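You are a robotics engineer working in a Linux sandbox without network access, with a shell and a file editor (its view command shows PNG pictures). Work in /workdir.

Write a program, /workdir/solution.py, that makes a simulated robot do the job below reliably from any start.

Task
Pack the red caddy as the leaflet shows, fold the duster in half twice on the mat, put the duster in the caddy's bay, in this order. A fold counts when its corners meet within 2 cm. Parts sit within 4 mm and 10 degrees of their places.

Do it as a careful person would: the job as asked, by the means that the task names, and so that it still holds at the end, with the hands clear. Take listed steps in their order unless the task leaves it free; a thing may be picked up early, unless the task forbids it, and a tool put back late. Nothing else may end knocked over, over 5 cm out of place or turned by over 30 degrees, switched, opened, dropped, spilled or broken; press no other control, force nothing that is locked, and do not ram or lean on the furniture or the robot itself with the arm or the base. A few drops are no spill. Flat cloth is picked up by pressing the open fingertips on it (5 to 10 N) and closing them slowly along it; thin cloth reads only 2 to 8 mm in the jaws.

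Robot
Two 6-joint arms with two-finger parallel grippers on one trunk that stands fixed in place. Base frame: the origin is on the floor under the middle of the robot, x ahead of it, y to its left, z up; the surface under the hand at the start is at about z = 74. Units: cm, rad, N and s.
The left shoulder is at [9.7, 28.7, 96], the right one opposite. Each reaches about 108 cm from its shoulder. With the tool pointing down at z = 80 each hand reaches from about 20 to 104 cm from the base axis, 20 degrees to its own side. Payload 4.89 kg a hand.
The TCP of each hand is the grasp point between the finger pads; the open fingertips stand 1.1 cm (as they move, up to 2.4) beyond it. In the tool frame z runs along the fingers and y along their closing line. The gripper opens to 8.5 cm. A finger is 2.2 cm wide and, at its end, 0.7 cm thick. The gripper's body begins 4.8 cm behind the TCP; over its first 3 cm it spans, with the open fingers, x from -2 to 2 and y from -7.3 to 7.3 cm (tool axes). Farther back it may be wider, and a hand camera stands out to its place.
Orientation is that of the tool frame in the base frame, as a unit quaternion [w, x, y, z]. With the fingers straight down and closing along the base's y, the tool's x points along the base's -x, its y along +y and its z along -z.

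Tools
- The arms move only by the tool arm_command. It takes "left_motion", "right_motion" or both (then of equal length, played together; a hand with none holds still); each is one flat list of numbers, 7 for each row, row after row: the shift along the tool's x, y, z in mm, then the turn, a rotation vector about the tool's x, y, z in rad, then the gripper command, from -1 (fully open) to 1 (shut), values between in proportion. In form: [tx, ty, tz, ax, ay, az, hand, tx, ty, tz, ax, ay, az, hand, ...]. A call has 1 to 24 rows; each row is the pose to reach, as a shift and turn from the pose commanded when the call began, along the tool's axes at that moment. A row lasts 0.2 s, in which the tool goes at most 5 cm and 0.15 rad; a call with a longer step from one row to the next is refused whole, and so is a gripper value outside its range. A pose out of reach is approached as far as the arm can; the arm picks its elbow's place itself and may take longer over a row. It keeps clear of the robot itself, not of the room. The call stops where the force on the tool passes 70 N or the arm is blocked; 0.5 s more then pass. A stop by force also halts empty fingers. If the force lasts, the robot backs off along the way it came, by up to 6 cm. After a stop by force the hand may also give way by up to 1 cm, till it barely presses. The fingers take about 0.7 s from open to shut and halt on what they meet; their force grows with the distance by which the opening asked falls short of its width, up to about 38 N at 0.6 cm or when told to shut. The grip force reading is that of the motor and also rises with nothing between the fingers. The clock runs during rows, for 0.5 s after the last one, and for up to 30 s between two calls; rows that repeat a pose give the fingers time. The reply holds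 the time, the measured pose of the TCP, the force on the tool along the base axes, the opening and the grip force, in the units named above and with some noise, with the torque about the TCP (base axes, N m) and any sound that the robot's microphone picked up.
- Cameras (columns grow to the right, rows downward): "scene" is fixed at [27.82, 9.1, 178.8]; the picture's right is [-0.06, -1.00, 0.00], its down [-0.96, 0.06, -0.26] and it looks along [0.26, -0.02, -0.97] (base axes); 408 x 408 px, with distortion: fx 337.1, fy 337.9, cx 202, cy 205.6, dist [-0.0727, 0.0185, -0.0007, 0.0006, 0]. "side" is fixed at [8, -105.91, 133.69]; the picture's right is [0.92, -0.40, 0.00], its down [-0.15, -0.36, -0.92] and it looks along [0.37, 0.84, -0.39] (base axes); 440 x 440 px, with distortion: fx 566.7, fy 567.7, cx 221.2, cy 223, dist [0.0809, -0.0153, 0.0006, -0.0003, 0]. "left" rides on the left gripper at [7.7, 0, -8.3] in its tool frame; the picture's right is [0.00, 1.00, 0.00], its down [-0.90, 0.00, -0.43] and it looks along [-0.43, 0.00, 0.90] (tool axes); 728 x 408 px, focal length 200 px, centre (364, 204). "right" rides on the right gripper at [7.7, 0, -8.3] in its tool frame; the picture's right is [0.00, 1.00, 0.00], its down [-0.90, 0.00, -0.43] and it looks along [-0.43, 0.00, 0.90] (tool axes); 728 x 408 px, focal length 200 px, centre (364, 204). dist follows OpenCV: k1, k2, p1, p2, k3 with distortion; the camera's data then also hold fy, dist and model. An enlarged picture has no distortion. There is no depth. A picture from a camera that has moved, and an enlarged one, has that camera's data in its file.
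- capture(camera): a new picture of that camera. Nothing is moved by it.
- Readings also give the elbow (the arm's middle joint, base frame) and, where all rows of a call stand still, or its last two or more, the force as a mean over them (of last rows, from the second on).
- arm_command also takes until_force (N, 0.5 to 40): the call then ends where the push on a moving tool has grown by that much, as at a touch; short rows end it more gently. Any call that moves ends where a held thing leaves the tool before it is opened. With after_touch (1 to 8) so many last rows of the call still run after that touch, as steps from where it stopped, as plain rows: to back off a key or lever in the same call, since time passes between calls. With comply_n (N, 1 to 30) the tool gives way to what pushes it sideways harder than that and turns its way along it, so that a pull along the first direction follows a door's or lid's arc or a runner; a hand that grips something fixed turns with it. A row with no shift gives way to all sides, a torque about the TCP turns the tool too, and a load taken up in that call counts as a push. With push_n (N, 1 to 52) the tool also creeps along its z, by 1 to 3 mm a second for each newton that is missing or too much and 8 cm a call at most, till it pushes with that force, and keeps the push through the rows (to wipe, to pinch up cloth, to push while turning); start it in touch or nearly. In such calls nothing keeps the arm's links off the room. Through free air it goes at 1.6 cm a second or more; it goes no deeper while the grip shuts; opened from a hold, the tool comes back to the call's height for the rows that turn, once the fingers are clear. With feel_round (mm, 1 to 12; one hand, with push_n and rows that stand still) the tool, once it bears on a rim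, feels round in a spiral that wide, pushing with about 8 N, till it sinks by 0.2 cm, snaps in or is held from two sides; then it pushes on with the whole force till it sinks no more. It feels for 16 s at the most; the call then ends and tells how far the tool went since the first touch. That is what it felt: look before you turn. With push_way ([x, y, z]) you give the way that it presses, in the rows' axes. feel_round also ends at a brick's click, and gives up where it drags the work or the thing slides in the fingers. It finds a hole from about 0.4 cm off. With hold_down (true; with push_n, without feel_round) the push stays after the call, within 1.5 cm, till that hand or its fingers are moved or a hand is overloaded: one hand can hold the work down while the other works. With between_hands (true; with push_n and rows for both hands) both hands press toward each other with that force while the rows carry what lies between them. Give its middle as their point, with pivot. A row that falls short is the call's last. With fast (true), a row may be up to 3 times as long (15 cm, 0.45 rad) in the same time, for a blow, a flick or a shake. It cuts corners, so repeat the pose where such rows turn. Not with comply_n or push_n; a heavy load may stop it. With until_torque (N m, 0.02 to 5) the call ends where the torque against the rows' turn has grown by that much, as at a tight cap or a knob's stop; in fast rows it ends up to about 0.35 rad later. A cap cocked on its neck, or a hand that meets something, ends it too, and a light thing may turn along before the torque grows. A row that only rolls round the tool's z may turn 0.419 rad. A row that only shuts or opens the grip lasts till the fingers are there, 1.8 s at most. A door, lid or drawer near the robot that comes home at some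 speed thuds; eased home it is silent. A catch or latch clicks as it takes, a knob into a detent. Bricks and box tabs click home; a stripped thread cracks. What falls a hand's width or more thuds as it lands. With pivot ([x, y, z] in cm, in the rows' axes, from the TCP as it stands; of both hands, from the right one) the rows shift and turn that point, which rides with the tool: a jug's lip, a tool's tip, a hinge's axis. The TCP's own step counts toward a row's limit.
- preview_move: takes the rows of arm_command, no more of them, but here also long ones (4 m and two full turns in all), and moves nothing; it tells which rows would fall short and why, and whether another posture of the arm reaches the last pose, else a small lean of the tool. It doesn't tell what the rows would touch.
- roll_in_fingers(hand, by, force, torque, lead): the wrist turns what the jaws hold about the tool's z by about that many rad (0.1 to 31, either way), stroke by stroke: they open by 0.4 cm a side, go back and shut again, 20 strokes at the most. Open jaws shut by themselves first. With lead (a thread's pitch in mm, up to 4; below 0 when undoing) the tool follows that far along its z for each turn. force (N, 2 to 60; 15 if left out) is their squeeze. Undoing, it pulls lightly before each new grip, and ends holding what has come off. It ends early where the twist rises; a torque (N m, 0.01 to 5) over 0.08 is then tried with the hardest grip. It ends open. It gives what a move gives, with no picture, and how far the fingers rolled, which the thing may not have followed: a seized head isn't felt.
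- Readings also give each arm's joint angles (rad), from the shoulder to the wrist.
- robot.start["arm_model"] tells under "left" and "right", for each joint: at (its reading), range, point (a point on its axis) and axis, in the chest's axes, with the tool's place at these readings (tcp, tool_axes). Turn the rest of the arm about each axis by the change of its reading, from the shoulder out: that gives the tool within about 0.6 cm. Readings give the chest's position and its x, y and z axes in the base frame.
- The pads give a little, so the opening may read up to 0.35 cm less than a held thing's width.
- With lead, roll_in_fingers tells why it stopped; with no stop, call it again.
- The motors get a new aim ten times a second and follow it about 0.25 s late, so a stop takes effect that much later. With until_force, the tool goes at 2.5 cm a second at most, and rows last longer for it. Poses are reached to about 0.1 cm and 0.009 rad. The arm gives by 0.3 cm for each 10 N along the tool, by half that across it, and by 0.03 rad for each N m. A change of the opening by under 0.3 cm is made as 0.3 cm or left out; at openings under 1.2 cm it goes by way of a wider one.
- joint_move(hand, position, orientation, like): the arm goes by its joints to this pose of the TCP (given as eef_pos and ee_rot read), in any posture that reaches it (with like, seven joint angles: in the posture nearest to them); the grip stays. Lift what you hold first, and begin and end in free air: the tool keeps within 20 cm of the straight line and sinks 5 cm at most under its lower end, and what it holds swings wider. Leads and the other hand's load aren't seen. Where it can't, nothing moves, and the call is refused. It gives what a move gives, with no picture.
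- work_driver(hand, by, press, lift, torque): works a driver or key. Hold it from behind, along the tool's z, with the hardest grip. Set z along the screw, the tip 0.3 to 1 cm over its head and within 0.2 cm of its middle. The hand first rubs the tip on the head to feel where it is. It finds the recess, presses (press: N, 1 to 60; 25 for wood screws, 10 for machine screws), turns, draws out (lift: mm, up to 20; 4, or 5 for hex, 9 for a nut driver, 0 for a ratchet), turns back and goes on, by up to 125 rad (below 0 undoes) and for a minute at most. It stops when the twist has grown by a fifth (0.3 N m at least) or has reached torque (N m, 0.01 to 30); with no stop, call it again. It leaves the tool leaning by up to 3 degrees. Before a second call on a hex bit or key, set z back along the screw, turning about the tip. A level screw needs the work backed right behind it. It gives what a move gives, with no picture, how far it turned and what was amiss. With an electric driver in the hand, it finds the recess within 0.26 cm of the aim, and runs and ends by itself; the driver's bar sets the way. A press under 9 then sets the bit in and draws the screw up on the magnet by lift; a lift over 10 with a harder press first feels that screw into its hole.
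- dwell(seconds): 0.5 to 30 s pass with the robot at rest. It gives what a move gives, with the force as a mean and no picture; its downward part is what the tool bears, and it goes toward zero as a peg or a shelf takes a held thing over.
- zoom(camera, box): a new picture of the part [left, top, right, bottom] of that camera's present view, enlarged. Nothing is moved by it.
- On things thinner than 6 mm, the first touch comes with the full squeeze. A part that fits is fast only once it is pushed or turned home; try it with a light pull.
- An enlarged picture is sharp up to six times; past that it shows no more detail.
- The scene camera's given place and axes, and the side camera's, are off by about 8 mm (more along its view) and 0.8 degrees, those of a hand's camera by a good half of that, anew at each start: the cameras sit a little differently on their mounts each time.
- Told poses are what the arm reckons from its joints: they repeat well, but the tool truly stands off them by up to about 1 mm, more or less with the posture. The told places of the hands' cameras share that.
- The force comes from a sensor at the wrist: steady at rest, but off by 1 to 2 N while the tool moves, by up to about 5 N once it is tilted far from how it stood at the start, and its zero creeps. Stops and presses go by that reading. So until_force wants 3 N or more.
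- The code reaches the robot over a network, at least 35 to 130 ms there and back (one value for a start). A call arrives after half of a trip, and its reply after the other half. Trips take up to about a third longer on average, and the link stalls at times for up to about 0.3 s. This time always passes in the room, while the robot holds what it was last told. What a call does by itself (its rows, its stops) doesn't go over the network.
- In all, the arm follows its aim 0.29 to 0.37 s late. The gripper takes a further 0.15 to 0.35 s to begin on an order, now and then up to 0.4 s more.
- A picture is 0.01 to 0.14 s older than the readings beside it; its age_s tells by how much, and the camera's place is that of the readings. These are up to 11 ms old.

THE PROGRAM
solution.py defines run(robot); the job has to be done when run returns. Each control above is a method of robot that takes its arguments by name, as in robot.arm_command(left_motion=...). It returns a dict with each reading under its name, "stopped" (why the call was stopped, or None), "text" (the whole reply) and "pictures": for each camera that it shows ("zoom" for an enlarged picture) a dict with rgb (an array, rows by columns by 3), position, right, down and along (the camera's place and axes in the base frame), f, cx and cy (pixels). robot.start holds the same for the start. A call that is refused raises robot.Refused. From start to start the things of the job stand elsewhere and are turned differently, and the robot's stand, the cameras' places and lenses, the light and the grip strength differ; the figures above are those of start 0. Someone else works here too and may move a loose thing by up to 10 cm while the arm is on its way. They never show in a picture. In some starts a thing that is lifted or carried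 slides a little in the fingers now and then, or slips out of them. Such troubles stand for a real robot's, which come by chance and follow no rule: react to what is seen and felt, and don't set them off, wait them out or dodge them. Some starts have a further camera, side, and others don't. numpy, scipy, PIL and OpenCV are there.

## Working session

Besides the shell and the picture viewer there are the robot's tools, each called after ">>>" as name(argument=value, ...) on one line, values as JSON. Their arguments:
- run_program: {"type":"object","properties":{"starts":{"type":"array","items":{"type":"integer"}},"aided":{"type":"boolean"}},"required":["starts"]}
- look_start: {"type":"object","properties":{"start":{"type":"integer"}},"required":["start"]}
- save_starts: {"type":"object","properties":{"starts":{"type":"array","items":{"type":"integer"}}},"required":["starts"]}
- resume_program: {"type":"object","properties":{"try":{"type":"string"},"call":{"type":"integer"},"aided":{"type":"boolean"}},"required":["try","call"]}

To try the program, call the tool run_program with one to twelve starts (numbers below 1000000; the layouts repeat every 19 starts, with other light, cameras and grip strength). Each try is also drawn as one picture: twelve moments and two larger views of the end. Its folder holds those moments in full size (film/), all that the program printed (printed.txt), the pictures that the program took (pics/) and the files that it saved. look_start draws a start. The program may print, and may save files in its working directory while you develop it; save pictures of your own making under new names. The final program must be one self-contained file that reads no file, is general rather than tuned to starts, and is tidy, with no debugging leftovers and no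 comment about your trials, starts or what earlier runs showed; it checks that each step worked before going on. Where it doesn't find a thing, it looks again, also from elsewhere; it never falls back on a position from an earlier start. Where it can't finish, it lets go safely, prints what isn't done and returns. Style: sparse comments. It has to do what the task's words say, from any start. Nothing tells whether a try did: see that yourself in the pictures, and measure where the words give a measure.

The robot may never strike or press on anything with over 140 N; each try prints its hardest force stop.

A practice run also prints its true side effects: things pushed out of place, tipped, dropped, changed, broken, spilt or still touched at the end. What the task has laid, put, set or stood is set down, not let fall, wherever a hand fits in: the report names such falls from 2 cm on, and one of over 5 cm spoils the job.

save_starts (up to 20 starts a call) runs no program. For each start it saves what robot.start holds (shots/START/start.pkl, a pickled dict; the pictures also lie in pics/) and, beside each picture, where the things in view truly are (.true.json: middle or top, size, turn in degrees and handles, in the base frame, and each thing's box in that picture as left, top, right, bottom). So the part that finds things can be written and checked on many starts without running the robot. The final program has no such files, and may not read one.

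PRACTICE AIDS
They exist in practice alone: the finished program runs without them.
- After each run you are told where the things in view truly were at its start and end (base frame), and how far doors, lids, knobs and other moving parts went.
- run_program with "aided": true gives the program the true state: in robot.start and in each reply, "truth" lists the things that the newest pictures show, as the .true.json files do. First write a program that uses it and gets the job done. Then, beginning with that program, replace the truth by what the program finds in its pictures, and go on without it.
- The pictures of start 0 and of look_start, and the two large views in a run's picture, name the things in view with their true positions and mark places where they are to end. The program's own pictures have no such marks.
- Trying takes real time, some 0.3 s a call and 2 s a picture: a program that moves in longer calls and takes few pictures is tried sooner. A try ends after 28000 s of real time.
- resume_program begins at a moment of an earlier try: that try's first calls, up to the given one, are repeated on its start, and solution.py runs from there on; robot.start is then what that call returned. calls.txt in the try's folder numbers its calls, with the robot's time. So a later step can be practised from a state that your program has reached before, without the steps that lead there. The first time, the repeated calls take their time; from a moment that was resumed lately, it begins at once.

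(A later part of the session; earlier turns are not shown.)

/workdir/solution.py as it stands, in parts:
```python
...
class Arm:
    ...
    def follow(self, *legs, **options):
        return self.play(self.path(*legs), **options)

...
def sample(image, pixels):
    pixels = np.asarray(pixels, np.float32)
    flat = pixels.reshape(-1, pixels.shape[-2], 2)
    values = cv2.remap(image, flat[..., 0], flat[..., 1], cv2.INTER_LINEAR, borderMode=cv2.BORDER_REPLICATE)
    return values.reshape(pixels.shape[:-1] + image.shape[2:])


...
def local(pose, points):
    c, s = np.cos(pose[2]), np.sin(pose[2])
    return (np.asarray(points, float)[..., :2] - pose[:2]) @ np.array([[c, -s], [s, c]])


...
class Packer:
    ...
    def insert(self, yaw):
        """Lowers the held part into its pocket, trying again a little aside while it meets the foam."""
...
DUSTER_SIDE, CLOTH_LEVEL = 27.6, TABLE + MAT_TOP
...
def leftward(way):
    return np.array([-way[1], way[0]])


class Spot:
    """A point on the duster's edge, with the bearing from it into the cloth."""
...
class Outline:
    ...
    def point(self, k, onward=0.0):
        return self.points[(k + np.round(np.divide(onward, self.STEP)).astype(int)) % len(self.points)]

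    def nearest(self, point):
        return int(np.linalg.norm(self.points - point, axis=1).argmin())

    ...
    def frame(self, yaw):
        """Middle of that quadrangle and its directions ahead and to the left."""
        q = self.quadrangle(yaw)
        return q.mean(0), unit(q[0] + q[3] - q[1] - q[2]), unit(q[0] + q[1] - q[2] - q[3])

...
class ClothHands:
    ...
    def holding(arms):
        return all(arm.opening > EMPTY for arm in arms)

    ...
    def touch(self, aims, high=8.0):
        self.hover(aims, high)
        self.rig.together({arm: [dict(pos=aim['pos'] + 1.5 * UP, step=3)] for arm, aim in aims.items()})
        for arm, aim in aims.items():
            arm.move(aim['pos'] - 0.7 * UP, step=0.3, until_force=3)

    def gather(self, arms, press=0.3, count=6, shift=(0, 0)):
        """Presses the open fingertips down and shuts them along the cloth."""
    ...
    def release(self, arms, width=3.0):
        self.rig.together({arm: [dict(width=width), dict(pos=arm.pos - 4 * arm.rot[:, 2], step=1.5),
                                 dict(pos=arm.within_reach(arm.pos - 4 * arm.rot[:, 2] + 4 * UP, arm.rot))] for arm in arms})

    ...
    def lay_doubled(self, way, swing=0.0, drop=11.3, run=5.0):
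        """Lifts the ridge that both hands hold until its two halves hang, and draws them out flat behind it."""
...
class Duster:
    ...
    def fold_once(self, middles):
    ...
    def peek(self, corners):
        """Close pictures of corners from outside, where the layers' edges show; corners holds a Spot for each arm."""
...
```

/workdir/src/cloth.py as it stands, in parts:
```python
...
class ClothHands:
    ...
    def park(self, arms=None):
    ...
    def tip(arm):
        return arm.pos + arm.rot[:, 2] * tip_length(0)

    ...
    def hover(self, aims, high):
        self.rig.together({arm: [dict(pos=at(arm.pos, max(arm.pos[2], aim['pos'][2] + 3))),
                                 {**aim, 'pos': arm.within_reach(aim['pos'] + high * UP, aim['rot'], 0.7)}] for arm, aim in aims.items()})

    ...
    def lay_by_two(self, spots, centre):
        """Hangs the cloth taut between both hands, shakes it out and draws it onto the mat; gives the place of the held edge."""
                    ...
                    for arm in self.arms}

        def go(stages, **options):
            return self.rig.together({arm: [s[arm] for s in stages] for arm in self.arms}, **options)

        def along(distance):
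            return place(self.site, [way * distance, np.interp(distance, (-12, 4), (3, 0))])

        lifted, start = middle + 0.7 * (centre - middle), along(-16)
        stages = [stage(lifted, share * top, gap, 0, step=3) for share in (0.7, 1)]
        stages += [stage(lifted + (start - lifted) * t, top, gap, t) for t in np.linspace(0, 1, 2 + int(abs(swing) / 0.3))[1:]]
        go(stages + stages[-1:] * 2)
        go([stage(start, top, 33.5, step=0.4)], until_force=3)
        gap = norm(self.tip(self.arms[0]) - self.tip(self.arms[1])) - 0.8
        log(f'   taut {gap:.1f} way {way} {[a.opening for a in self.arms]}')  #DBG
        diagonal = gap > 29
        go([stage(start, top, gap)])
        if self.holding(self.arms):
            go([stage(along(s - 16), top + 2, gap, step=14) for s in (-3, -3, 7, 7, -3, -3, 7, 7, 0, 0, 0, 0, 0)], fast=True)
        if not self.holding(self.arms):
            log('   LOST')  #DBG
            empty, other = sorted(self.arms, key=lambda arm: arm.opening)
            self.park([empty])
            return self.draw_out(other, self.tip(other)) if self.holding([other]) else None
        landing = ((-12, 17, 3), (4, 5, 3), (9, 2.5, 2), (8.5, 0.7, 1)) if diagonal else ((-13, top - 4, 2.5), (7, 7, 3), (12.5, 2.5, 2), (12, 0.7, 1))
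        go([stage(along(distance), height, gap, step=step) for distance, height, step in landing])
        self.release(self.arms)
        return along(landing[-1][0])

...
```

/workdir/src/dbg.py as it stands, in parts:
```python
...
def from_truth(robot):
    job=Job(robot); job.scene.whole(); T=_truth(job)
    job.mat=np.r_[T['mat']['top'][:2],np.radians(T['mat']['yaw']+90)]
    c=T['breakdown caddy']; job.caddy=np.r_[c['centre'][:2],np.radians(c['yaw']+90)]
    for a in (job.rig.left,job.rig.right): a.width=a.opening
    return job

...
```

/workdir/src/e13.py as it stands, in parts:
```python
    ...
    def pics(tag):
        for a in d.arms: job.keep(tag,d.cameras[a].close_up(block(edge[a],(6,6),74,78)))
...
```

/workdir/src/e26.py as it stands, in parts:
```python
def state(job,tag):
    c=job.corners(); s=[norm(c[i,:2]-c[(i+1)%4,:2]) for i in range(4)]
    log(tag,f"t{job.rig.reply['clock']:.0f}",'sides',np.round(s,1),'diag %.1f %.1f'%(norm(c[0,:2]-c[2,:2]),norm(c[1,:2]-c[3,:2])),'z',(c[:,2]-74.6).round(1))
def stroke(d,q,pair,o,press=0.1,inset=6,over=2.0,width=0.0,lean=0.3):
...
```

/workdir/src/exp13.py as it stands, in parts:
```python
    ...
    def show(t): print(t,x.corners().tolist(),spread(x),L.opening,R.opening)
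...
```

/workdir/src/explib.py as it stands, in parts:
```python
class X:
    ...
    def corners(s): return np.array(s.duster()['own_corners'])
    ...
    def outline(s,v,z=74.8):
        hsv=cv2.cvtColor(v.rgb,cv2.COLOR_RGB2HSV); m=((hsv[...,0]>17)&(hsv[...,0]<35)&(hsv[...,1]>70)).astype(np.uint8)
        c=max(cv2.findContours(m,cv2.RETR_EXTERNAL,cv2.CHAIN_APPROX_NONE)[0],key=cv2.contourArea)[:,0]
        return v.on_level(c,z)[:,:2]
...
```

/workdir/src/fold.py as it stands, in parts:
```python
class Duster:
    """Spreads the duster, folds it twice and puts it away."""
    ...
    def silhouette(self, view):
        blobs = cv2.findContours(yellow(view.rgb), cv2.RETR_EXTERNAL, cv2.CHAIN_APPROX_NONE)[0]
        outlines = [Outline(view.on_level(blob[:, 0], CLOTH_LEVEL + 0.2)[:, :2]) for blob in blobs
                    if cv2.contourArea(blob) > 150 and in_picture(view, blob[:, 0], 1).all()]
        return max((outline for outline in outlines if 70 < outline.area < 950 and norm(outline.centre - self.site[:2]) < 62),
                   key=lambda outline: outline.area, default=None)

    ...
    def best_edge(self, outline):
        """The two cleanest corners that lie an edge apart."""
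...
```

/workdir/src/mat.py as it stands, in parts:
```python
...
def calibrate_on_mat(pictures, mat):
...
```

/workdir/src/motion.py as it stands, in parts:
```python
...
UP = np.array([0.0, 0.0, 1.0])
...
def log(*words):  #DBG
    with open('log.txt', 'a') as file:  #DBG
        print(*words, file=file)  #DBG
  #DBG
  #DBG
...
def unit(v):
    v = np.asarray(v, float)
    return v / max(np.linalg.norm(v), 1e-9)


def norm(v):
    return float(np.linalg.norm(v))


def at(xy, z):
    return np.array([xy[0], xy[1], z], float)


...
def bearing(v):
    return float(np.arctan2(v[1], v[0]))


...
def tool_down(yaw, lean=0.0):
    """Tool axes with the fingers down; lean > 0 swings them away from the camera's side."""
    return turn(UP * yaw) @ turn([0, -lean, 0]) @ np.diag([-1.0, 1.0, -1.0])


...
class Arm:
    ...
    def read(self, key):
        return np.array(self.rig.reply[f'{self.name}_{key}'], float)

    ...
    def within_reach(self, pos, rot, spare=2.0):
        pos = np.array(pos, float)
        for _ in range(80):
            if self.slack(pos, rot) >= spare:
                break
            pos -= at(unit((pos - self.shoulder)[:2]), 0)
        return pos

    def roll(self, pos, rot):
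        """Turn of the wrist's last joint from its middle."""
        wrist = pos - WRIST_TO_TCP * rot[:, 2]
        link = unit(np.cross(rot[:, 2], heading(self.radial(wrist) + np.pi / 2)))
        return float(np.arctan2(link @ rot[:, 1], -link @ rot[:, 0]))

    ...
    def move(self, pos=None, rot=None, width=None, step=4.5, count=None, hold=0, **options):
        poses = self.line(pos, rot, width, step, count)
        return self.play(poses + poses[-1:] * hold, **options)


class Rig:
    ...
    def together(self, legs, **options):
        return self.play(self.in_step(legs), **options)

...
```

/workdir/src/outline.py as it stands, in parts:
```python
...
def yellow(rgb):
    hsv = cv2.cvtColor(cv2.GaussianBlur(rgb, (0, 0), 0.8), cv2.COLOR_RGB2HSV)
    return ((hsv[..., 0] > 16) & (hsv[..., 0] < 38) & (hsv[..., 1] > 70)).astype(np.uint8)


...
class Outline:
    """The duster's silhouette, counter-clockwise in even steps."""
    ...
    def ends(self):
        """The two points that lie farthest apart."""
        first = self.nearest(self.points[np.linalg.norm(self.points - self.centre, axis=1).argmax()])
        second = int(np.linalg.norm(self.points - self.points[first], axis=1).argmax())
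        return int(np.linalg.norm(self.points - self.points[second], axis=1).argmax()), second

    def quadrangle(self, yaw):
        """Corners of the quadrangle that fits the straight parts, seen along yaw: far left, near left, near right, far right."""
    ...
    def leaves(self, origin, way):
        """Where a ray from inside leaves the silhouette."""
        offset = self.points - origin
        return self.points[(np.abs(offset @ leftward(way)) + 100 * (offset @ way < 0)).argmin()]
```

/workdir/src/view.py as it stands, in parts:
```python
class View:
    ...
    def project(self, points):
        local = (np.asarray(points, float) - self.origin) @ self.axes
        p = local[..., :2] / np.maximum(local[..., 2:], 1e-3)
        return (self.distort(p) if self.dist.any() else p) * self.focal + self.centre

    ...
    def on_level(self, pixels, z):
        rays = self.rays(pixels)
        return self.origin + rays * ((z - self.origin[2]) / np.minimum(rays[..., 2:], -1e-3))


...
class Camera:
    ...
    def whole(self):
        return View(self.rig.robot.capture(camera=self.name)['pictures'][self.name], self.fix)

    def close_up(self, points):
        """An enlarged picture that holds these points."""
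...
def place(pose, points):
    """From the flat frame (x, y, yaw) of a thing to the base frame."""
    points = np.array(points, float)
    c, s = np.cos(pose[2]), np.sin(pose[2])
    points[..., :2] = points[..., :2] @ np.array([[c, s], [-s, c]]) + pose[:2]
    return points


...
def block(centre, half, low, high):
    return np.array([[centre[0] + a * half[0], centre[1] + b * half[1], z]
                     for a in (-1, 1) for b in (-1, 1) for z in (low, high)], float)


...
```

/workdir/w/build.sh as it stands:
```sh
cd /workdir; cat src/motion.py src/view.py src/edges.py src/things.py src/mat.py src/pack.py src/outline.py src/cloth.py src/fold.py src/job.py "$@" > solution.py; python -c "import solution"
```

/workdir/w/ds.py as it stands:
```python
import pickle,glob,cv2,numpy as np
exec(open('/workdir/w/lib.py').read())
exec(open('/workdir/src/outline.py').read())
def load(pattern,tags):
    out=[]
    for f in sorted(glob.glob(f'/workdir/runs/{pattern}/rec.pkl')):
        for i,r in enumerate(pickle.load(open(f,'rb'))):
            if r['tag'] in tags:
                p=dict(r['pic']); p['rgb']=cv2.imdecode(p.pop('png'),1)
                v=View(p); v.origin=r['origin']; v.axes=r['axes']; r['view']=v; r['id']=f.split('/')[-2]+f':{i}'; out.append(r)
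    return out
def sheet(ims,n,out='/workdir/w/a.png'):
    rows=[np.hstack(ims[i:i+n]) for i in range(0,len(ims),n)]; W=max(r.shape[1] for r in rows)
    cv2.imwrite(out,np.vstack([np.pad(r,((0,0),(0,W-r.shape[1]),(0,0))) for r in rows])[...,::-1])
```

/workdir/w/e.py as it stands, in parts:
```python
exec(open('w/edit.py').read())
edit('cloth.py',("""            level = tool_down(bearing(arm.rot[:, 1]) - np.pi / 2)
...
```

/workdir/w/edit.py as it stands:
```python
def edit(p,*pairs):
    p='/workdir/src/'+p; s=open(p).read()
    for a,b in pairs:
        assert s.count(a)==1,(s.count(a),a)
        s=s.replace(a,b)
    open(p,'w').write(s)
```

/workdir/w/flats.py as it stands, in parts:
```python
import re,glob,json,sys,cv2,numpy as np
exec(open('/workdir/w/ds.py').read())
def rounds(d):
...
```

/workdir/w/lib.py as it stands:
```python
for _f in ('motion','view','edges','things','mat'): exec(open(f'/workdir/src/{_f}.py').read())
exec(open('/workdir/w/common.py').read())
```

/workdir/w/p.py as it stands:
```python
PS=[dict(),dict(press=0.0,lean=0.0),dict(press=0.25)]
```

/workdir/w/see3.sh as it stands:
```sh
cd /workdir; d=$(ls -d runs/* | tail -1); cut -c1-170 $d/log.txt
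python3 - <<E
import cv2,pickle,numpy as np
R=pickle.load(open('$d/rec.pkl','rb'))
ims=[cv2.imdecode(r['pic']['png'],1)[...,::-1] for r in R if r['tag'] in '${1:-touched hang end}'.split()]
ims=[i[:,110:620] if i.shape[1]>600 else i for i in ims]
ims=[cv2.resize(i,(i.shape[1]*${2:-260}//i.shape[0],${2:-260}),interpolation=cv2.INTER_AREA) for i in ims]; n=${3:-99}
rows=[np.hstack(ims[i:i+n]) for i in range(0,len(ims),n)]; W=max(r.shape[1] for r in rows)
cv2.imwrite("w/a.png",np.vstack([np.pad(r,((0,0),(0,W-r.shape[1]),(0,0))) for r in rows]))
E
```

```bash
cd /workdir; sh w/see3.sh flat 400 3
```

```text
start t200 sides [26.4 26.1 27.  26.8] diag 38.4 36.8 z [0.  0.  1.5 0. ]
{}
   pinch right 0.0 3.2 1.1 w 0.21 [(3, [-0.1, -0.1, 0.0])]
   pinch left 0.0 3.2 1.1 w 0.16 [(2, [-0.1, -0.1, -0.9])]
   taut 25.2 way 1 [0.16, 0.21]
laid 679 t246 sides [25.5 24.  25.8 23.9] diag 35.0 35.2 z [0.  0.  1.2 0. ]
stiff 720 t261 sides [26.1 25.  25.9 26.6] diag 36.1 37.1 z [ 0.   0.   1.  -0.5]
soft 654 t277 sides [27.1 23.9 24.2 26.6] diag 39.1 32.5 z [-0.1  0.   0.5 -0.5]
{'press': 0.0, 'lean': 0.0}
   pinch left 0.0 3.2 1.1 w 0.21 [(1, [-1.1, -0.1, 0.3])]
   pinch right 0.0 3.2 1.1 w 0.0 [(0, [-0.3, 1.1, 2.2])]
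   pinch right 1.6 3.4 1.1 w 0.21 [(0, [1.2, 0.1, -0.7])]
   taut 24.7 way -1 [0.21, 0.21]
laid 732 t337 sides [26.5 25.3 26.9 26.1] diag 38.1 36.0 z [0.4 0.  0.7 0. ]
stiff 729 t355 sides [26.3 25.7 25.8 25.9] diag 36.6 36.8 z [0.5 0.  1.4 0. ]
soft 750 t370 sides [27.1 26.3 26.5 27.3] diag 39.3 36.4 z [0.3 0.  1.  0. ]
{'press': 0.25}
   pinch left 0.0 3.2 1.1 w 0.08 [(2, [0.0, 0.0, -0.0])]
   pinch left 1.6 3.4 1.1 w 0.23 [(2, [0.6, -0.0, -1.2])]
   pinch right 0.0 3.2 1.1 w 0.21 [(3, [-1.5, 0.0, 0.0])]
   taut 25.3 way 1 [0.23, 0.21]
laid 712 t434 sides [26.3 25.1 25.1 21.9] diag 32.8 36.7 z [0.  0.  1.9 0. ]
stiff 663 t454 sides [25.5 24.1 24.3 26. ] diag 33.6 36.9 z [ 0.4  0.   1.6 -0.4]
soft 606 t470 sides [27.4 23.  22.4 26.9] diag 39.0 30.9 z [0.  0.  0.9 0. ]
```

View /workdir/w/a.png

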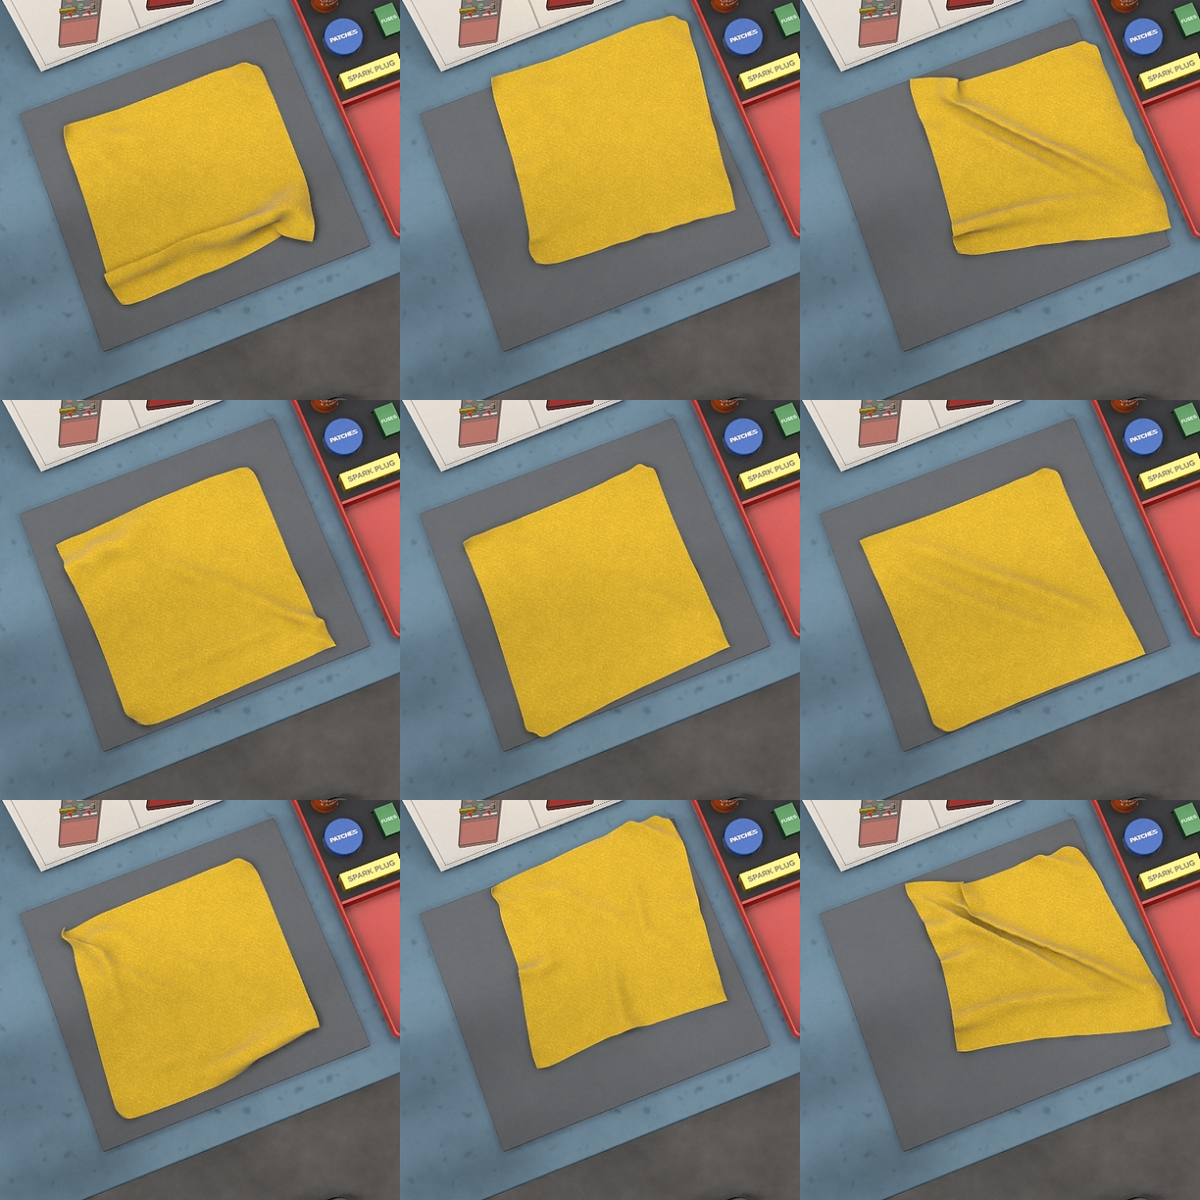

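```bash
cd /workdir; cat > w/t33.py <<'E'
exec(open('/workdir/w/ds.py').read())
D=load('082_*',('flat',)); ims=[]
for r in [D[1],D[4],D[5],D[6]]:
    v=r['view']; blobs=cv2.findContours(yellow(v.rgb),cv2.RETR_EXTERNAL,cv2.CHAIN_APPROX_NONE)[0]; b=max(blobs,key=cv2.contourArea)
    o=Outline(v.on_level(b[:,0],74.7)[:,:2]); q=o.quadrangle(0)
    print('quad sides',np.linalg.norm(q-np.roll(q,1,0),axis=1).round(1),'diag %.1f %.1f'%(norm(q[0]-q[2]),norm(q[1]-q[3])),'gaps',[round(float(np.linalg.norm(q-c[:2],axis=1).min()),1) for c in r['c']])
    for i,c in enumerate(r['c']):
        p=v.project(c); M=np.float32([[5,0,150-5*p[0]],[0,5,150-5*p[1]]]); im=cv2.warpAffine(v.rgb,M,(300,300),flags=cv2.INTER_CUBIC)
        cv2.circle(im,(150,150),4,(255,0,0),1); cv2.putText(im,f'{i} z{c[2]-74.6:.1f}',(3,15),0,0.6,(255,255,255),1); ims.append(im)
sheet(ims,4)
E
python w/t33.py
```

```text
quad sides [27.8 25.7 25.9 28.1] diag 36.2 39.7 gaps [0.1, 1.0, 0.5, 2.1]
quad sides [26.2 27.6 27.7 26.3] diag 36.9 39.2 gaps [0.2, 1.6, 0.7, 0.8]
quad sides [26.9 27.1 27.7 27.4] diag 39.4 37.7 gaps [0.2, 0.8, 0.2, 0.5]
quad sides [26.3 27.8 28.6 25.1] diag 35.7 40.2 gaps [2.6, 2.2, 0.6, 1.4]
```

View /workdir/w/a.png

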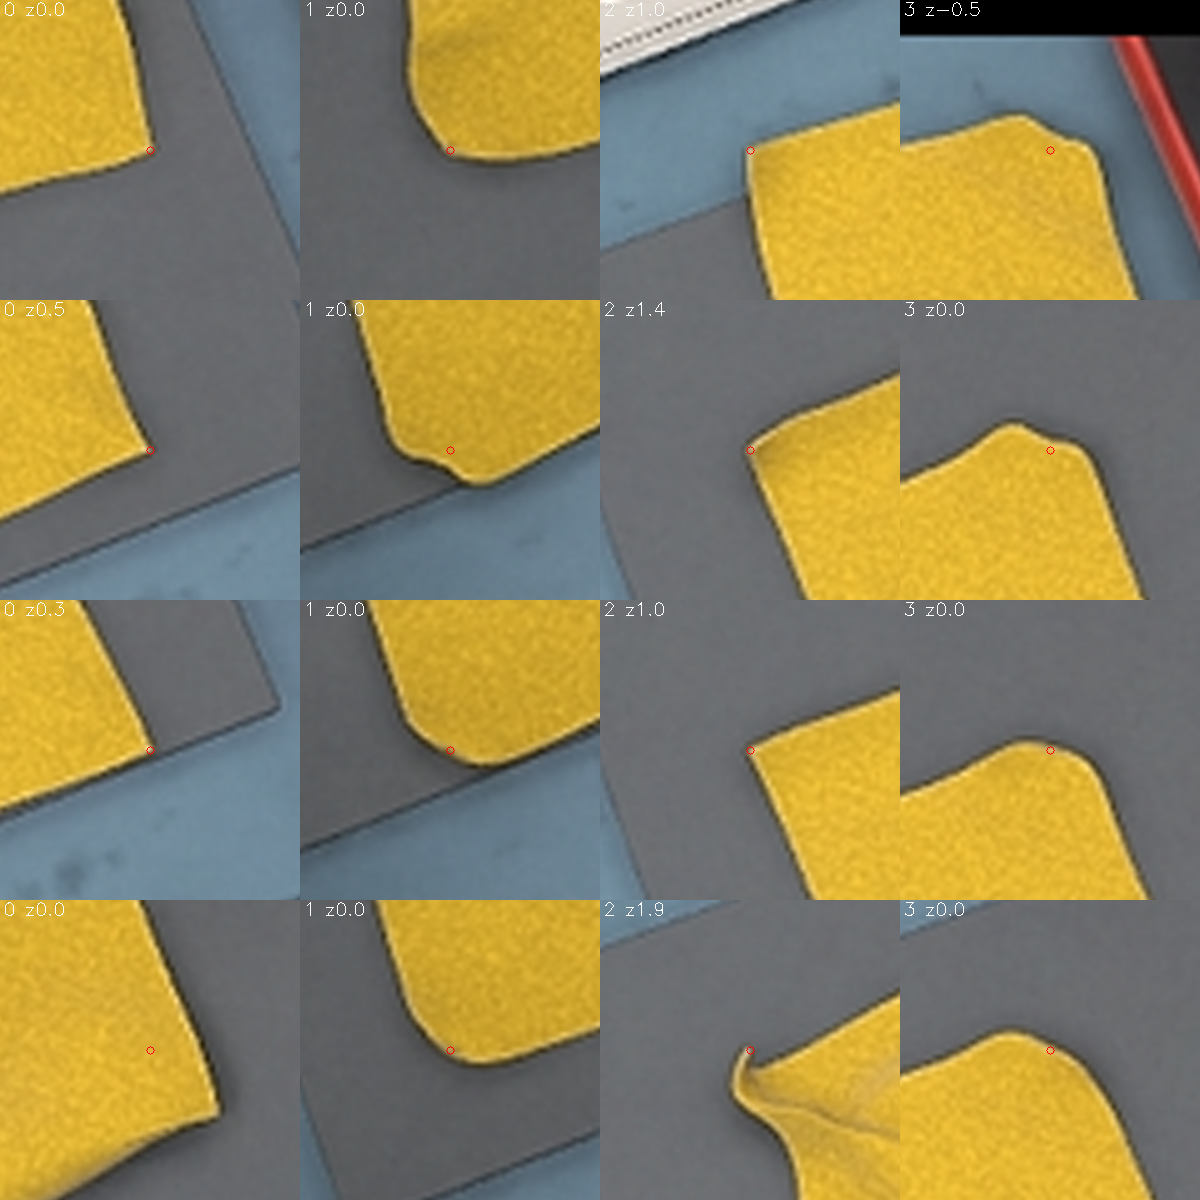

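```bash
cd /workdir; cat > src/e27.py <<'E'

def state(job,tag,q=None):
    c=job.corners(); s=[norm(c[i,:2]-c[(i+1)%4,:2]) for i in range(4)]
    log(tag,f"t{job.rig.reply['clock']:.0f}",'sides',np.round(s,1),'diag %.1f %.1f'%(norm(c[0,:2]-c[2,:2]),norm(c[1,:2]-c[3,:2])),'z',(c[:,2]-74.6).round(1),
        'gaps',[round(float(np.linalg.norm(q-p[:2],axis=1).min()),1) for p in c],'qd %.1f %.1f'%(norm(q[0]-q[2]),norm(q[1]-q[3])))
def inout(d,q,pair,o,land=1.3,over=0.0,press=0.0,width=0.0,back=2.0,across=0):
    hands=d.hands; aims={}; outs={}; ends={}
    for arm,k in zip(d.arms,pair):
        out=unit(q[k]-q[(k+2)%4]); tip=o.leaves(q[k]-5*out,out); start=tip-land*out; end=q[k]+over*out
        aim=hands.aim(arm,end,bearing(out)+across*np.pi/2,width,out)
        if aim is None: return log('no aim')
        aims[arm]={**aim,'pos':aim['pos']+at(start-end,0)}; outs[arm]=out; ends[arm]=end-start
    hands.hover({a:{**m,'pos':m['pos']+at(back*outs[a],0)} for a,m in aims.items()},5)
    d.rig.together({a:[dict(pos=m['pos']+at(back*outs[a],2.5),step=2),dict(pos=m['pos']+0.6*UP,step=0.8)] for a,m in aims.items()})
    for a,m in aims.items(): a.move(m['pos']-0.7*UP,step=0.3,until_force=3)
    log('   z',[round(hands.tip(a)[2]-74.5,2) for a in aims],[a.read('contact_force')[2] for a in aims])
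    pressed={a:a.pos-press*UP for a in aims}
    d.rig.together({a:[dict(pos=p),dict(pos=p+at(ends[a],0),step=0.6),dict(count=2),dict(pos=p+at(ends[a],4),step=2)] for a,p in pressed.items()})
def run(robot):
    job=from_truth(robot); d=Duster(job); hands=d.hands; hands.park()
    job.scene.fix=calibrate_on_mat([job.scene.close_up(place(job.mat,block((0,0),(22,24),74,76))).picture],job.mat)
    def look(tag):
        hands.park(); v=job.scene.close_up(block(d.site,(20,20),74,74)); job.keep('flat',v); o=d.silhouette(v); state(job,f'{tag} {o.area:.0f}',o.quadrangle(d.site[2])); return o
    o=d.look()
    for P in PS:
        log(P)
        d.held=hands.lay_by_two(d.best_edge(o),o.centre); o=look('laid')
        for k in range(2):
            q=o.quadrangle(d.site[2])
            inout(d,q,(0,2),o,**P); inout(d,q,(1,3),o,**P); o=look('ironed')
E
cat > w/ed.py <<'E'
exec(open('w/edit.py').read())
edit('cloth.py',("lifted, start = middle + 0.7 * (centre - middle), along(-16)","lifted, start = middle + 0.7 * (centre - middle), along(-17)"),
("((-13, top - 4, 2.5), (7, 7, 3), (12.5, 2.5, 2), (12, 0.7, 1))","((-17, top - 2.5, 2.5), (-7, top - 7, 2.5), (8, 8, 3), (14.5, 2.5, 2), (14.5, 0.7, 1))"))
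E
python w/ed.py; echo "PS=[dict(),dict(land=2.2,back=1.0,over=0.5)]" > w/p.py; sh w/build.sh src/dbg.py src/e27.py w/p.py
```

```text
(no output)
```

>>> resume_program(try="016_start7", call=61, aided=true)

```text
start 7: the program ran to its end; ended at 405 s after 99 calls; force stops 0; side effects: none; picture: runs/083_start7/film.png
truly, at the start (base frame, cm): breakdown caddy middle [61.5, -28.5, 75.3], turned -90.0 degrees; chain lube can middle [71.0, -8.5, 79.4], turned -90.0 degrees; brake fluid bottle middle [71.0, 13.5, 78.4], turned -90.0 degrees; bulb carton middle [71.0, 2.5, 77.3], turned -90.0 degrees; patch tin middle [60.5, 2.5, 75.7], turned -90.0 degrees; fuse carton middle [50.5, -8.5, 75.6], turned -90.0 degrees; tape roll middle [60.5, 13.5, 75.4], turned -90.0 degrees; spark plug carton middle [60.5, -8.5, 75.6], turned -90.0 degrees; box spanner middle [50.5, 7.5, 75.5], turned -90.0 degrees; duster middle [77.4, 34.6, 76.0], its own corners [[70.3, 40.4, 75.8], [75.2, 34.4, 74.3], [72.9, 29.0, 74.1], [83.1, 41.6, 74.1]], 24% lying open; mat top [60.5, 2.5, 74.5], turned -90.0 degrees; caddy's bay top [52.9, -28.5, 74.3], turned -90.0 degrees; rubber mat middle [60.5, 2.5, 74.2], turned -90.0 degrees
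truly, at the end (base frame, cm): breakdown caddy middle [61.5, -28.5, 75.3], turned -90.0 degrees; chain lube can middle [76.0, -22.3, 80.3], turned -90.0 degrees; brake fluid bottle middle [76.1, -28.5, 79.3], turned -90.0 degrees; bulb carton middle [76.2, -34.7, 78.2], turned -90.0 degrees; patch tin middle [70.0, -22.3, 76.6], turned -91.0 degrees; fuse carton middle [70.0, -28.7, 76.5], turned -90.0 degrees; tape roll middle [70.1, -34.8, 76.3], turned -90.0 degrees; spark plug carton middle [64.4, -23.9, 76.5], turned -90.0 degrees; box spanner middle [64.5, -33.4, 76.9], turned -90.0 degrees; duster middle [61.4, -2.1, 74.7], its own corners [[47.9, -15.0, 74.6], [48.1, 11.3, 74.6], [74.6, 10.8, 75.3], [72.9, -13.5, 74.6]], 92% lying open; mat top [60.5, 2.5, 74.5], turned -90.0 degrees; caddy's bay top [52.9, -28.5, 74.3], turned -90.0 degrees
```

```bash
cd /workdir; sh w/see3.sh flat 400 3
```

```text
{}
   pinch right 0.0 3.2 1.1 w 0.21 [(3, [-0.1, -0.0, 0.1])]
   pinch left 0.0 3.2 1.1 w 0.16 [(2, [-0.3, -0.1, -0.5])]
   taut 25.0 way 1 [0.16, 0.16]
laid 768 t246 sides [27.1 26.6 25.9 26.9] diag 38.4 36.9 z [0.2 0.  1.2 0. ] gaps [0.4, 1.0, 0.4, 1.4] qd 39.1 39.3
   z [np.float64(0.19), np.float64(0.14)] [np.float64(0.9), np.float64(0.6)]
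   z [np.float64(0.18), np.float64(0.15)] [np.float64(0.8), np.float64(0.7)]
ironed 773 t270 sides [27.6 27.4 27.  27.8] diag 39.1 38.5 z [0.  0.  0.7 0. ] gaps [0.3, 0.4, 0.4, 0.4] qd 39.1 39.3
   z [np.float64(0.2), np.float64(0.17)] [np.float64(0.2), np.float64(0.6)]
   z [np.float64(0.18), np.float64(0.17)] [np.float64(0.9), np.float64(0.7)]
ironed 774 t295 sides [27.7 27.6 27.1 27.8] diag 39.2 38.7 z [0.  0.  0.7 0. ] gaps [0.3, 0.3, 0.5, 0.4] qd 39.1 39.3
{'land': 2.2, 'back': 1.0, 'over': 0.5}
   pinch left 0.0 3.2 1.1 w 0.21 [(1, [0.0, -0.1, 0.0])]
   STOP stopped in row 2 (right hand): the held thing left the tool; the commanded pose is now the
   pinch right 0.0 3.2 1.1 w 0.0 [(0, [-1.0, 0.6, 2.3])]
   pinch right 1.6 3.4 1.1 w 0.16 [(0, [0.9, 0.8, 0.7])]
   taut 26.1 way -1 [0.21, 0.16]
laid 730 t354 sides [26.7 26.9 23.9 23.1] diag 38.9 31.6 z [-0.3 -0.4  0.6  0. ] gaps [0.8, 1.2, 0.3, 5.9] qd 38.5 38.6
   z [np.float64(0.19), np.float64(0.16)] [np.float64(0.9), np.float64(0.7)]
   z [np.float64(0.16), np.float64(0.35)] [np.float64(0.6), np.float64(1.1)]
ironed 704 t378 sides [26.9 26.9 23.4 23.1] diag 36.7 33.9 z [0.  0.  0.6 0. ] gaps [0.3, 0.7, 0.5, 4.2] qd 36.5 38.9
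   z [np.float64(0.22), np.float64(0.17)] [np.float64(1.2), np.float64(1.0)]
   z [np.float64(0.18), np.float64(0.22)] [np.float64(0.8), np.float64(1.4)]
ironed 723 t404 sides [26.3 26.5 24.4 25. ] diag 37.1 35.1 z [0.  0.  0.7 0. ] gaps [0.4, 0.5, 0.4, 4.0] qd 36.8 39.5
```

View /workdir/w/a.png

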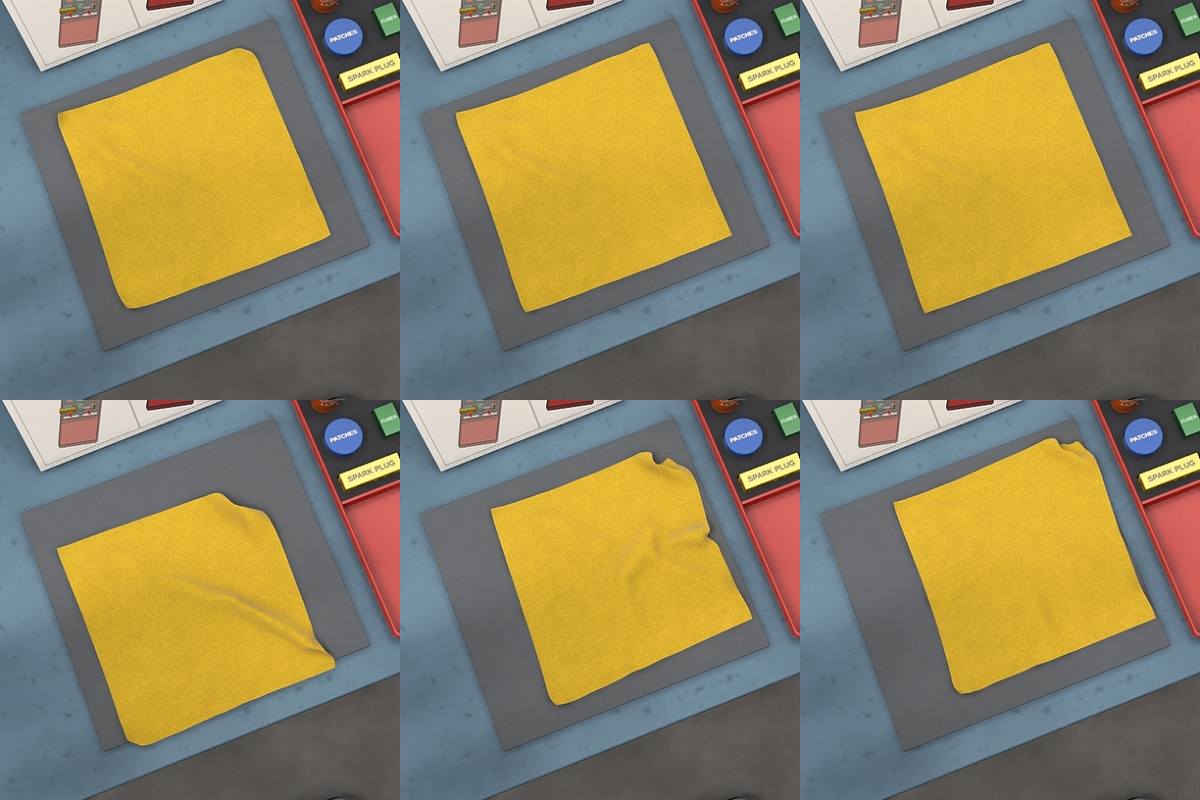

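```bash
cd /workdir; grep -n zoom runs/083_start7/calls.txt | tail -8; sed -n '/def hem_seen/,/def fold_again/p' w/fold_ridge.py; sed -n '/def lay_doubled/,/return held/p' runs/044_*/solution.py | head -40; cut -c1-200 runs/044_*/log.txt | tail -22
```

```text
67:67 198.8 s zoom
69:69 200.2 s zoom
87:87 246.4 s zoom
99:99 270.5 s zoom
111:111 294.8 s zoom
136:136 354.3 s zoom
148:148 378.6 s zoom
160:160 404.6 s zoom
    def hem_seen(self, hem, way):
        """The outermost edge near this point, as the right hand's camera sees it."""
        view = self.job.hand_camera.close_up(block(hem, (4, 4), CLOTH_LEVEL, CLOTH_LEVEL))
        self.job.keep('hem', view)  #DBG
        steps = np.arange(-3, 3, 0.05)
        points = hem + np.linspace(-1.5, 1.5, 7)[:, None, None] * leftward(way) + steps[:, None] * way
        seen = sample(yellow(view.rgb), view.project(np.insert(points, 2, CLOTH_LEVEL, axis=-1)))
        return hem + way * np.median(steps[seen.argmax(1)]) if seen.any(1).all() else None

    def fold_again(self, outline):
    def lay_doubled(self, arms, goal, way, level, swing=0.0, drop=11.5, run=5.0, tilt=0.7):
        """Lifts the held ridge until both halves hang, and draws them out flat behind it; the middle ends at goal."""
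        tips = {arm: self.tip(arm)[:2] for arm in arms}
        middle, rots = np.mean(list(tips.values()), axis=0), {arm: arm.rot for arm in arms}
        over = np.cross(UP, at(way, 0))

        def stage(xy, height, share=1.0, tilted=0.0, step=1.5):
            spin = turn(UP * swing * share)
            return {arm: dict(**arm.leaning(at(xy, level + height) + spin @ at(tips[arm] - middle, 0),
                                            turn(over * tilted * tilt) @ spin @ rots[arm], 1.0), step=step) for arm in arms}

        def go(stages, **options):
            self.rig.together({arm: [s[arm] for s in stages] for arm in arms}, **options)

        end = goal + (drop / 2 - 1) * way
        start = end - (drop + run) * way
        go([stage(middle, drop + 5, 0)] + [stage(middle + (start - middle) * t, drop + 5, t, step=2.5) for t in (0.5, 1, 1, 1)])
        go([stage(start, drop + 1.5), stage((start + end) / 2, drop / 2 + 1.2, tilted=0.4), stage(end, 1.6, tilted=1)])
        self.job.show(f'   laid {[a.opening for a in arms]}')  #DBG
        self.rig.together({arm: [dict(width=2.4), dict(pos=arm.pos - 4 * arm.rot[:, 2], step=1.5),
                                 dict(pos=arm.pos - 4 * arm.rot[:, 2] + 5 * UP)] for arm in arms})

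    def fold_once(self, outline):
        mat = self.job.mat
        q = outline.sides(mat[2])
        middle, leftward = q.mean(0), unit(q[0] + q[1] - q[2] - q[3])
        swing = wrap(mat[2] + np.pi / 4 - bearing(leftward))
        self.touch({arm: self.aim(arm, outline.leaves(middle, arm.side * leftward), bearing(-arm.side * leftward), False, 0.2, swing=swing)
                    for arm in self.arms})
        self.gather({arm: 0 for arm in self.arms}, count=6)
        way = heading(mat[2] + 0.75 * np.pi)[:2]
        self.lay_doubled(self.arms, mat[:2], way, TABLE + MAT_TOP, swing)
        return way

    def fold_again(self, outline, way, lean=0.35, shift=0.0, **lay):
        left, right = self.arms
        q = outline.sides(bearing(way))
        middle, way, onward = q.mean(0), unit(q[0] + q[3] - q[1] - q[2]), unit(q[0] + q[1] - q[2] - q[3])
        middle = middle + shift * onward
        hem, crease = outline.leaves(middle, -way), outline.leaves(middle, way)
start t233 Ba(-13.8,5.7,0.2) Bb(13.9,5.8,0.1) Ta(-14.3,6.2,0.4) Tb(12.8,6.0,0.4) [0.7, 1.1]
   touch right zt 0.31
   touch left zt 0.20
   touch right zt 0.14
touched t247 Ba(-13.8,5.7,0.1) Bb(13.9,5.8,0.1) Ta(-13.5,6.3,0.4) Tb(12.2,5.2,0.4) [0.7, 1.8]
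   gather [('right', 0.39, np.float64(7.0)), ('left', 0.29, np.float64(5.0))] 256.6
H t257 Ba(-11.1,6.4,0.2) Bb(10.7,6.9,0.3) Ta(-11.4,6.4,0.3) Tb(9.6,5.5,0.3) [0.3, 1.8]
regrip 0.31 t260 Ba(-11.1,6.4,0.2) Bb(10.7,6.7,0.2) Ta(-11.2,6.4,0.3) Tb(9.8,5.2,0.3) [0.2, 1.7]
hang 0.31 16.7 t264 Ba(-1.9,6.2,5.5) Bb(1.8,6.4,5.5) Ta(-2.3,6.2,5.9) Tb(1.2,5.3,6.8) 4.2
   laid [0.23, 0.31] t271 Ba(6.2,5.8,0.2) Bb(6.7,6.2,0.4) Ta(5.6,5.9,0.1) Tb(5.6,5.2,0.6) 1.5
fold2 199 t278 Ba(6.2,5.8,0.2) Bb(6.6,6.2,0.4) Ta(5.6,5.9,0.1) Tb(5.6,5.2,0.6) 1.5
   touch right zt 0.24
   gather [('right', 0.47, np.float64(7.9))] 289.6
bay t302 Ba(6.9,6.5,0.0) Bb(7.4,6.3,0.4) Ta(6.2,6.8,0.0) Tb(5.8,5.6,0.6) 1.8
```

```bash
cd /workdir; cat > src/e28.py <<'E'

def hem_seen(self, hem, way):
    view = self.job.hand_camera.close_up(block(hem, (4, 4), CLOTH_LEVEL, CLOTH_LEVEL))
    self.job.keep('hem', view)
    steps = np.arange(-3, 3, 0.05)
    points = hem + np.linspace(-1.5, 1.5, 7)[:, None, None] * leftward(way) + steps[:, None] * way
    seen = sample(yellow(view.rgb), view.project(np.insert(points, 2, CLOTH_LEVEL, axis=-1)))
    return hem + way * np.median(steps[seen.argmax(1)]) if seen.any(1).all() else None
def fold2(d,outline,push=2.2,regrip=1,inset=0.25,lean=0.4,press=0.25,width=5.6,cwidth=5.6,shift=0.0,taut=0.0):
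    job=d.job; hands,(left,right)=d.hands,d.arms
    middle,way,onward=outline.frame(bearing(d.first_way)); middle=middle+shift*onward
    hem,crease=outline.leaves(middle,-way),outline.leaves(middle,way)
    def aim(arm,edge,inset,lean,w=width):
        out=arm.side*way
        return hands.aim(arm,edge-out*(inset+1.1*np.cos(lean)),bearing(onward),w,out,lean=lean)
    def pic(tag): job.keep(tag,job.hand_camera.close_up(block(hands.tip(right),(5,5),hands.tip(right)[2]-2,hands.tip(right)[2]+2)))
    if push:
        hands.touch({right:aim(right,hem,0,0,5.6)}); pressed=right.pos-0.1*UP
        right.follow(dict(pos=pressed),dict(pos=pressed+at(push*way,0),step=0.5),dict(count=1)); job.show('  pushed')
    hands.hover({left:aim(left,crease,0.2,0.35,cwidth),right:aim(right,hem,0,lean)},3 if push else 8)
    seen=hem_seen(d,hem,way); log('  hem',round((seen-hem)@way,2))
    hands.touch({left:aim(left,crease,0.2,0.35,cwidth),right:aim(right,seen,inset,lean)},3); pic('hem')
    hands.gather(d.arms,press=press); right.move(count=2); job.show(f'  gathered {[a.opening for a in d.arms]}'); pic('hem')
    if regrip:
        eased=right.pos+0.35*UP
        right.follow(dict(pos=eased),dict(width=2.2),dict(pos=eased-at(0.6*way,0),step=0.4),dict(count=2)); right.move(width=0)
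        job.show(f'  regripped {[a.opening for a in d.arms]}'); pic('hem')
    if not hands.holding(d.arms): hands.release(d.arms); return False
    return hands.lay_doubled(onward)
def first(job,d,o):
    way,on=d.first_way,d.second_way
    q=o.quadrangle(d.site[2]); m=q.mean(0); across=unit(q[0]+q[1]-q[2]-q[3])
    c=job.corners(); l=local(d.site,c)
    names={i:('T' if l[i,0]>0 else 'B')+('b' if l[i,1]>0 else 'a') for i in range(4)}
    job.frame=(d.site[:2],-on,-way,names); log(names)
    d.fold_once([o.leaves(m,across),o.leaves(m,-across)])
    return names
def run(robot):
    job=from_truth(robot); job.hand_camera.fix=np.array(FIX); d=Duster(job); hands=d.hands; hands.park(); way,on=d.first_way,d.second_way
    job.scene.fix=calibrate_on_mat([job.scene.close_up(place(job.mat,block((0,0),(22,24),74,76))).picture],job.mat)
    def look(tag):
        hands.park(); v=job.scene.close_up(block(d.site,(18,18),74,74)); job.keep('flat',v); o=d.silhouette(v); job.show(f'{tag} {o.area:.0f}'); return o
    o=d.look(); names=NAMES or first(job,d,o); job.frame=(d.site[:2],-on,-way,names)
    o=look('FOLD1')
    log(P); fold2(d,o,**P); o=look('FOLD2')
    c=job.corners().mean(0)[:2]; k=o.nearest(c+2*unit(c-o.centre))
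    job.keep('flat',d.peek({d.arms[1]:Spot(o.point(k),bearing(o.centre-c))})[0])
E
grep -h -i "fix" runs/016_start7/log.txt runs/04[0-4]_start7/solution.py | tail -5 | cut -c1-200
```

```text
        job.caddy, self.camera.fix = caddy, fix
    v=job.scene.close_up(place(job.mat,block((0,0),(22,22),74,76))); job.scene.fix=calibrate_on_mat([v.picture],job.mat)
    return job,d,d.outline(View(v.picture,job.scene.fix)),way,on
    v=job.scene.close_up(place(job.mat,block((0,0),(22,22),74,76))); job.scene.fix=calibrate_on_mat([v.picture],job.mat)
    return job,d,d.outline(View(v.picture,job.scene.fix)),way,on
```

```bash
cd /workdir; sed -n '/def look_from_above/,/def survey/p' src/pack.py | head -70; grep -h -i -E "calib|fix" runs/*_start7/log.txt | tail -3 | cut -c1-200
```

```text
    def look_from_above(self, xy, height, yaw=None, width=None):
        yaw = self.job.caddy[2] if yaw is None else yaw
        pose = self.arm.leaning(at(xy, TABLE + height), tool_down(yaw), most=0.3)
        self.travel(self.arm.within_reach(pose['pos'], pose['rot']), pose['rot'], width)

    def level(self, point):
        caddy = local(self.job.caddy, point)
        if outside(caddy, CADDY_SIZE) < 0:
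            return TABLE + (FOAM_TOP if caddy[0] > 0.4 else BAY_FLOOR)
        return TABLE + (MAT_TOP if outside(local(self.job.mat, point), MAT_SIZE) < 0 else 0)

    def leaflet(self):
        mat = self.job.mat
        return [(np.r_[place(mat, [34.5 + height / 3, -5]), mat[2]], (30, 48), TABLE + height + 6) for height in range(0, 26, 6)]

    def obstacles(self, but, caddy=True):
        box, found = self.job.caddy, self.leaflet()
        if caddy:
            walls = [((x, 0), (0.4, 20)) for x in (-17.8, 0.6, 17.8)] + [((0, y), (36, 0.4)) for y in (-9.8, 9.8)]
            found += [(np.r_[place(box, xy), box[2]], size, TABLE + RIM_TOP) for xy, size in walls]
        for part in PARTS:
            if part is not but and part.pos is not None:
                yaw = bearing(part.rot[:, np.abs(part.rot[2, :2]).argmin()])
                size = (np.abs(turn(-UP * yaw) @ part.rot) @ part.extent)[:2]
                found.append((np.r_[part.pos[:2], yaw], part.size if part.round and tilt(part.rot) < 0.2 else size,
                              part.pos[2] + part.half_height(part.rot)))
        return found

    def seat(self, part):
        return place(self.job.caddy, at(part.pocket, TABLE + POCKET_FLOOR + part.height / 2))

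    def calibrate(self):
        """Looks at the empty pockets from several sides, which gives the caddy's place and trues the hand camera."""
        job, pictures = self.job, []
        for xy, yaw in (((3, 6), 0.0), ((8, -4), 1.3), ((9, 3), -1.3), ((2, -7), 0.0)):
            self.look_from_above(place(job.caddy, xy), 16, job.caddy[2] + yaw, FULL_OPEN)
            pictures.append(self.camera.close_up(self.foam(1.5)).picture)
        caddy, fix, share = calibrate_on_pockets(pictures, job.caddy)
        log('calibrate', caddy.round(3), fix.round(3), round(share, 2))  #DBG
        if share < 0.35:
            raise Failed('the pockets were not recognised')
        job.caddy, self.camera.fix = caddy, fix

    def reaches(self, caddy):
        poses = [(place(caddy, at(part.pocket, TABLE + 8 + part.grip_height)), tool_down(caddy[2], 0.6 if part.height > 3 else 0.3))
                 for part in PARTS]
        return min(self.arm.slack(*pose) for pose in poses) > 1.5

    def nearest_workplace(self):
        """The caddy's place if it is drawn in just as far as it takes to reach all pockets."""
        for pull in (0, *range(4, 16)):
            caddy = np.r_[place(self.job.caddy, (-pull, 0)), self.job.caddy[2]]
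            if self.reaches(caddy):
                break
        return caddy

    def slide_caddy(self, goal):
        """Slides the caddy along the table by its near wall."""
        arm, job = self.arm, self.job
        for _ in range(4):
            way = at(goal - job.caddy, 0)
            if norm(way) < 2:
                return
            wall = place(job.caddy, (-CADDY_SIZE[0] / 2, 0, TABLE + 3.6))
            rot = min((tool_down(job.caddy[2] + side * np.pi / 2) for side in (1, -1)), key=lambda r: abs(arm.roll(wall, r)))
            self.travel(wall + 5 * UP, rot, 5.0)
            if not arm.move(wall, step=0.8, until_force=6):
                arm.move(width=0)
                arm.move(wall + way, step=0.8, hold=1)
                arm.move(width=3.0)
```

```bash
cd /workdir; grep -h -E "^calibrate" runs/*_start7/log.txt runs/*_start26/log.txt 2>/dev/null | tail -3 | cut -c1-200; grep -l "^calibrate" runs/*_start7/log.txt; head -5 runs/016_start7/log.txt | cut -c1-200
```

```text
begin t 93.7 [[70.3, 40.4, 75.8], [75.2, 34.4, 74.3], [72.9, 29.0, 74.1], [83.1, 41.6, 74.1]] 0.24
   pinch left way 0.0 5.5 2.2 zt 0.68 F 4 w 0.29 [] t 101.5
round 0 area 299 t 116.4 [[67.7, 13.0, 74.6], [65.9, 0.5, 74.6], [45.7, -12.2, 74.6], [57.7, 7.4, 75.7]] 0.4
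  exposed {0: 0.1, 2: 2.7}
  pair 0 2
```

```bash
cd /workdir; cat > w/ed.py <<'E'
s=open('src/e28.py').read()
s=s.replace("job.hand_camera.fix=np.array(FIX); d=Duster(job); hands=d.hands;","""d=Duster(job); hands=d.hands
    if FIX is None:
        R=d.arms[1]; pics=[]
        for xy,yaw,h in (((-12,-14),0,12),((-12,-14),1.4,20),((10,-14),-1.0,12),((-10,8),0.4,16)):
            R.move(R.within_reach(at(place(job.mat,xy),74+h),tool_down(yaw)),tool_down(yaw),hold=1); pics.append(job.hand_camera.whole().picture)
        job.hand_camera.fix=calibrate_on_mat(pics,job.mat); log('FIX',job.hand_camera.fix.round(3).tolist())
    else: job.hand_camera.fix=np.array(FIX)
   """)
open('src/e28.py','w').write(s)
E
python w/ed.py; echo "FIX=None; NAMES=None; P=dict()" > w/p.py; sh w/build.sh src/dbg.py src/e28.py w/p.py
```

```text
(no output)
```

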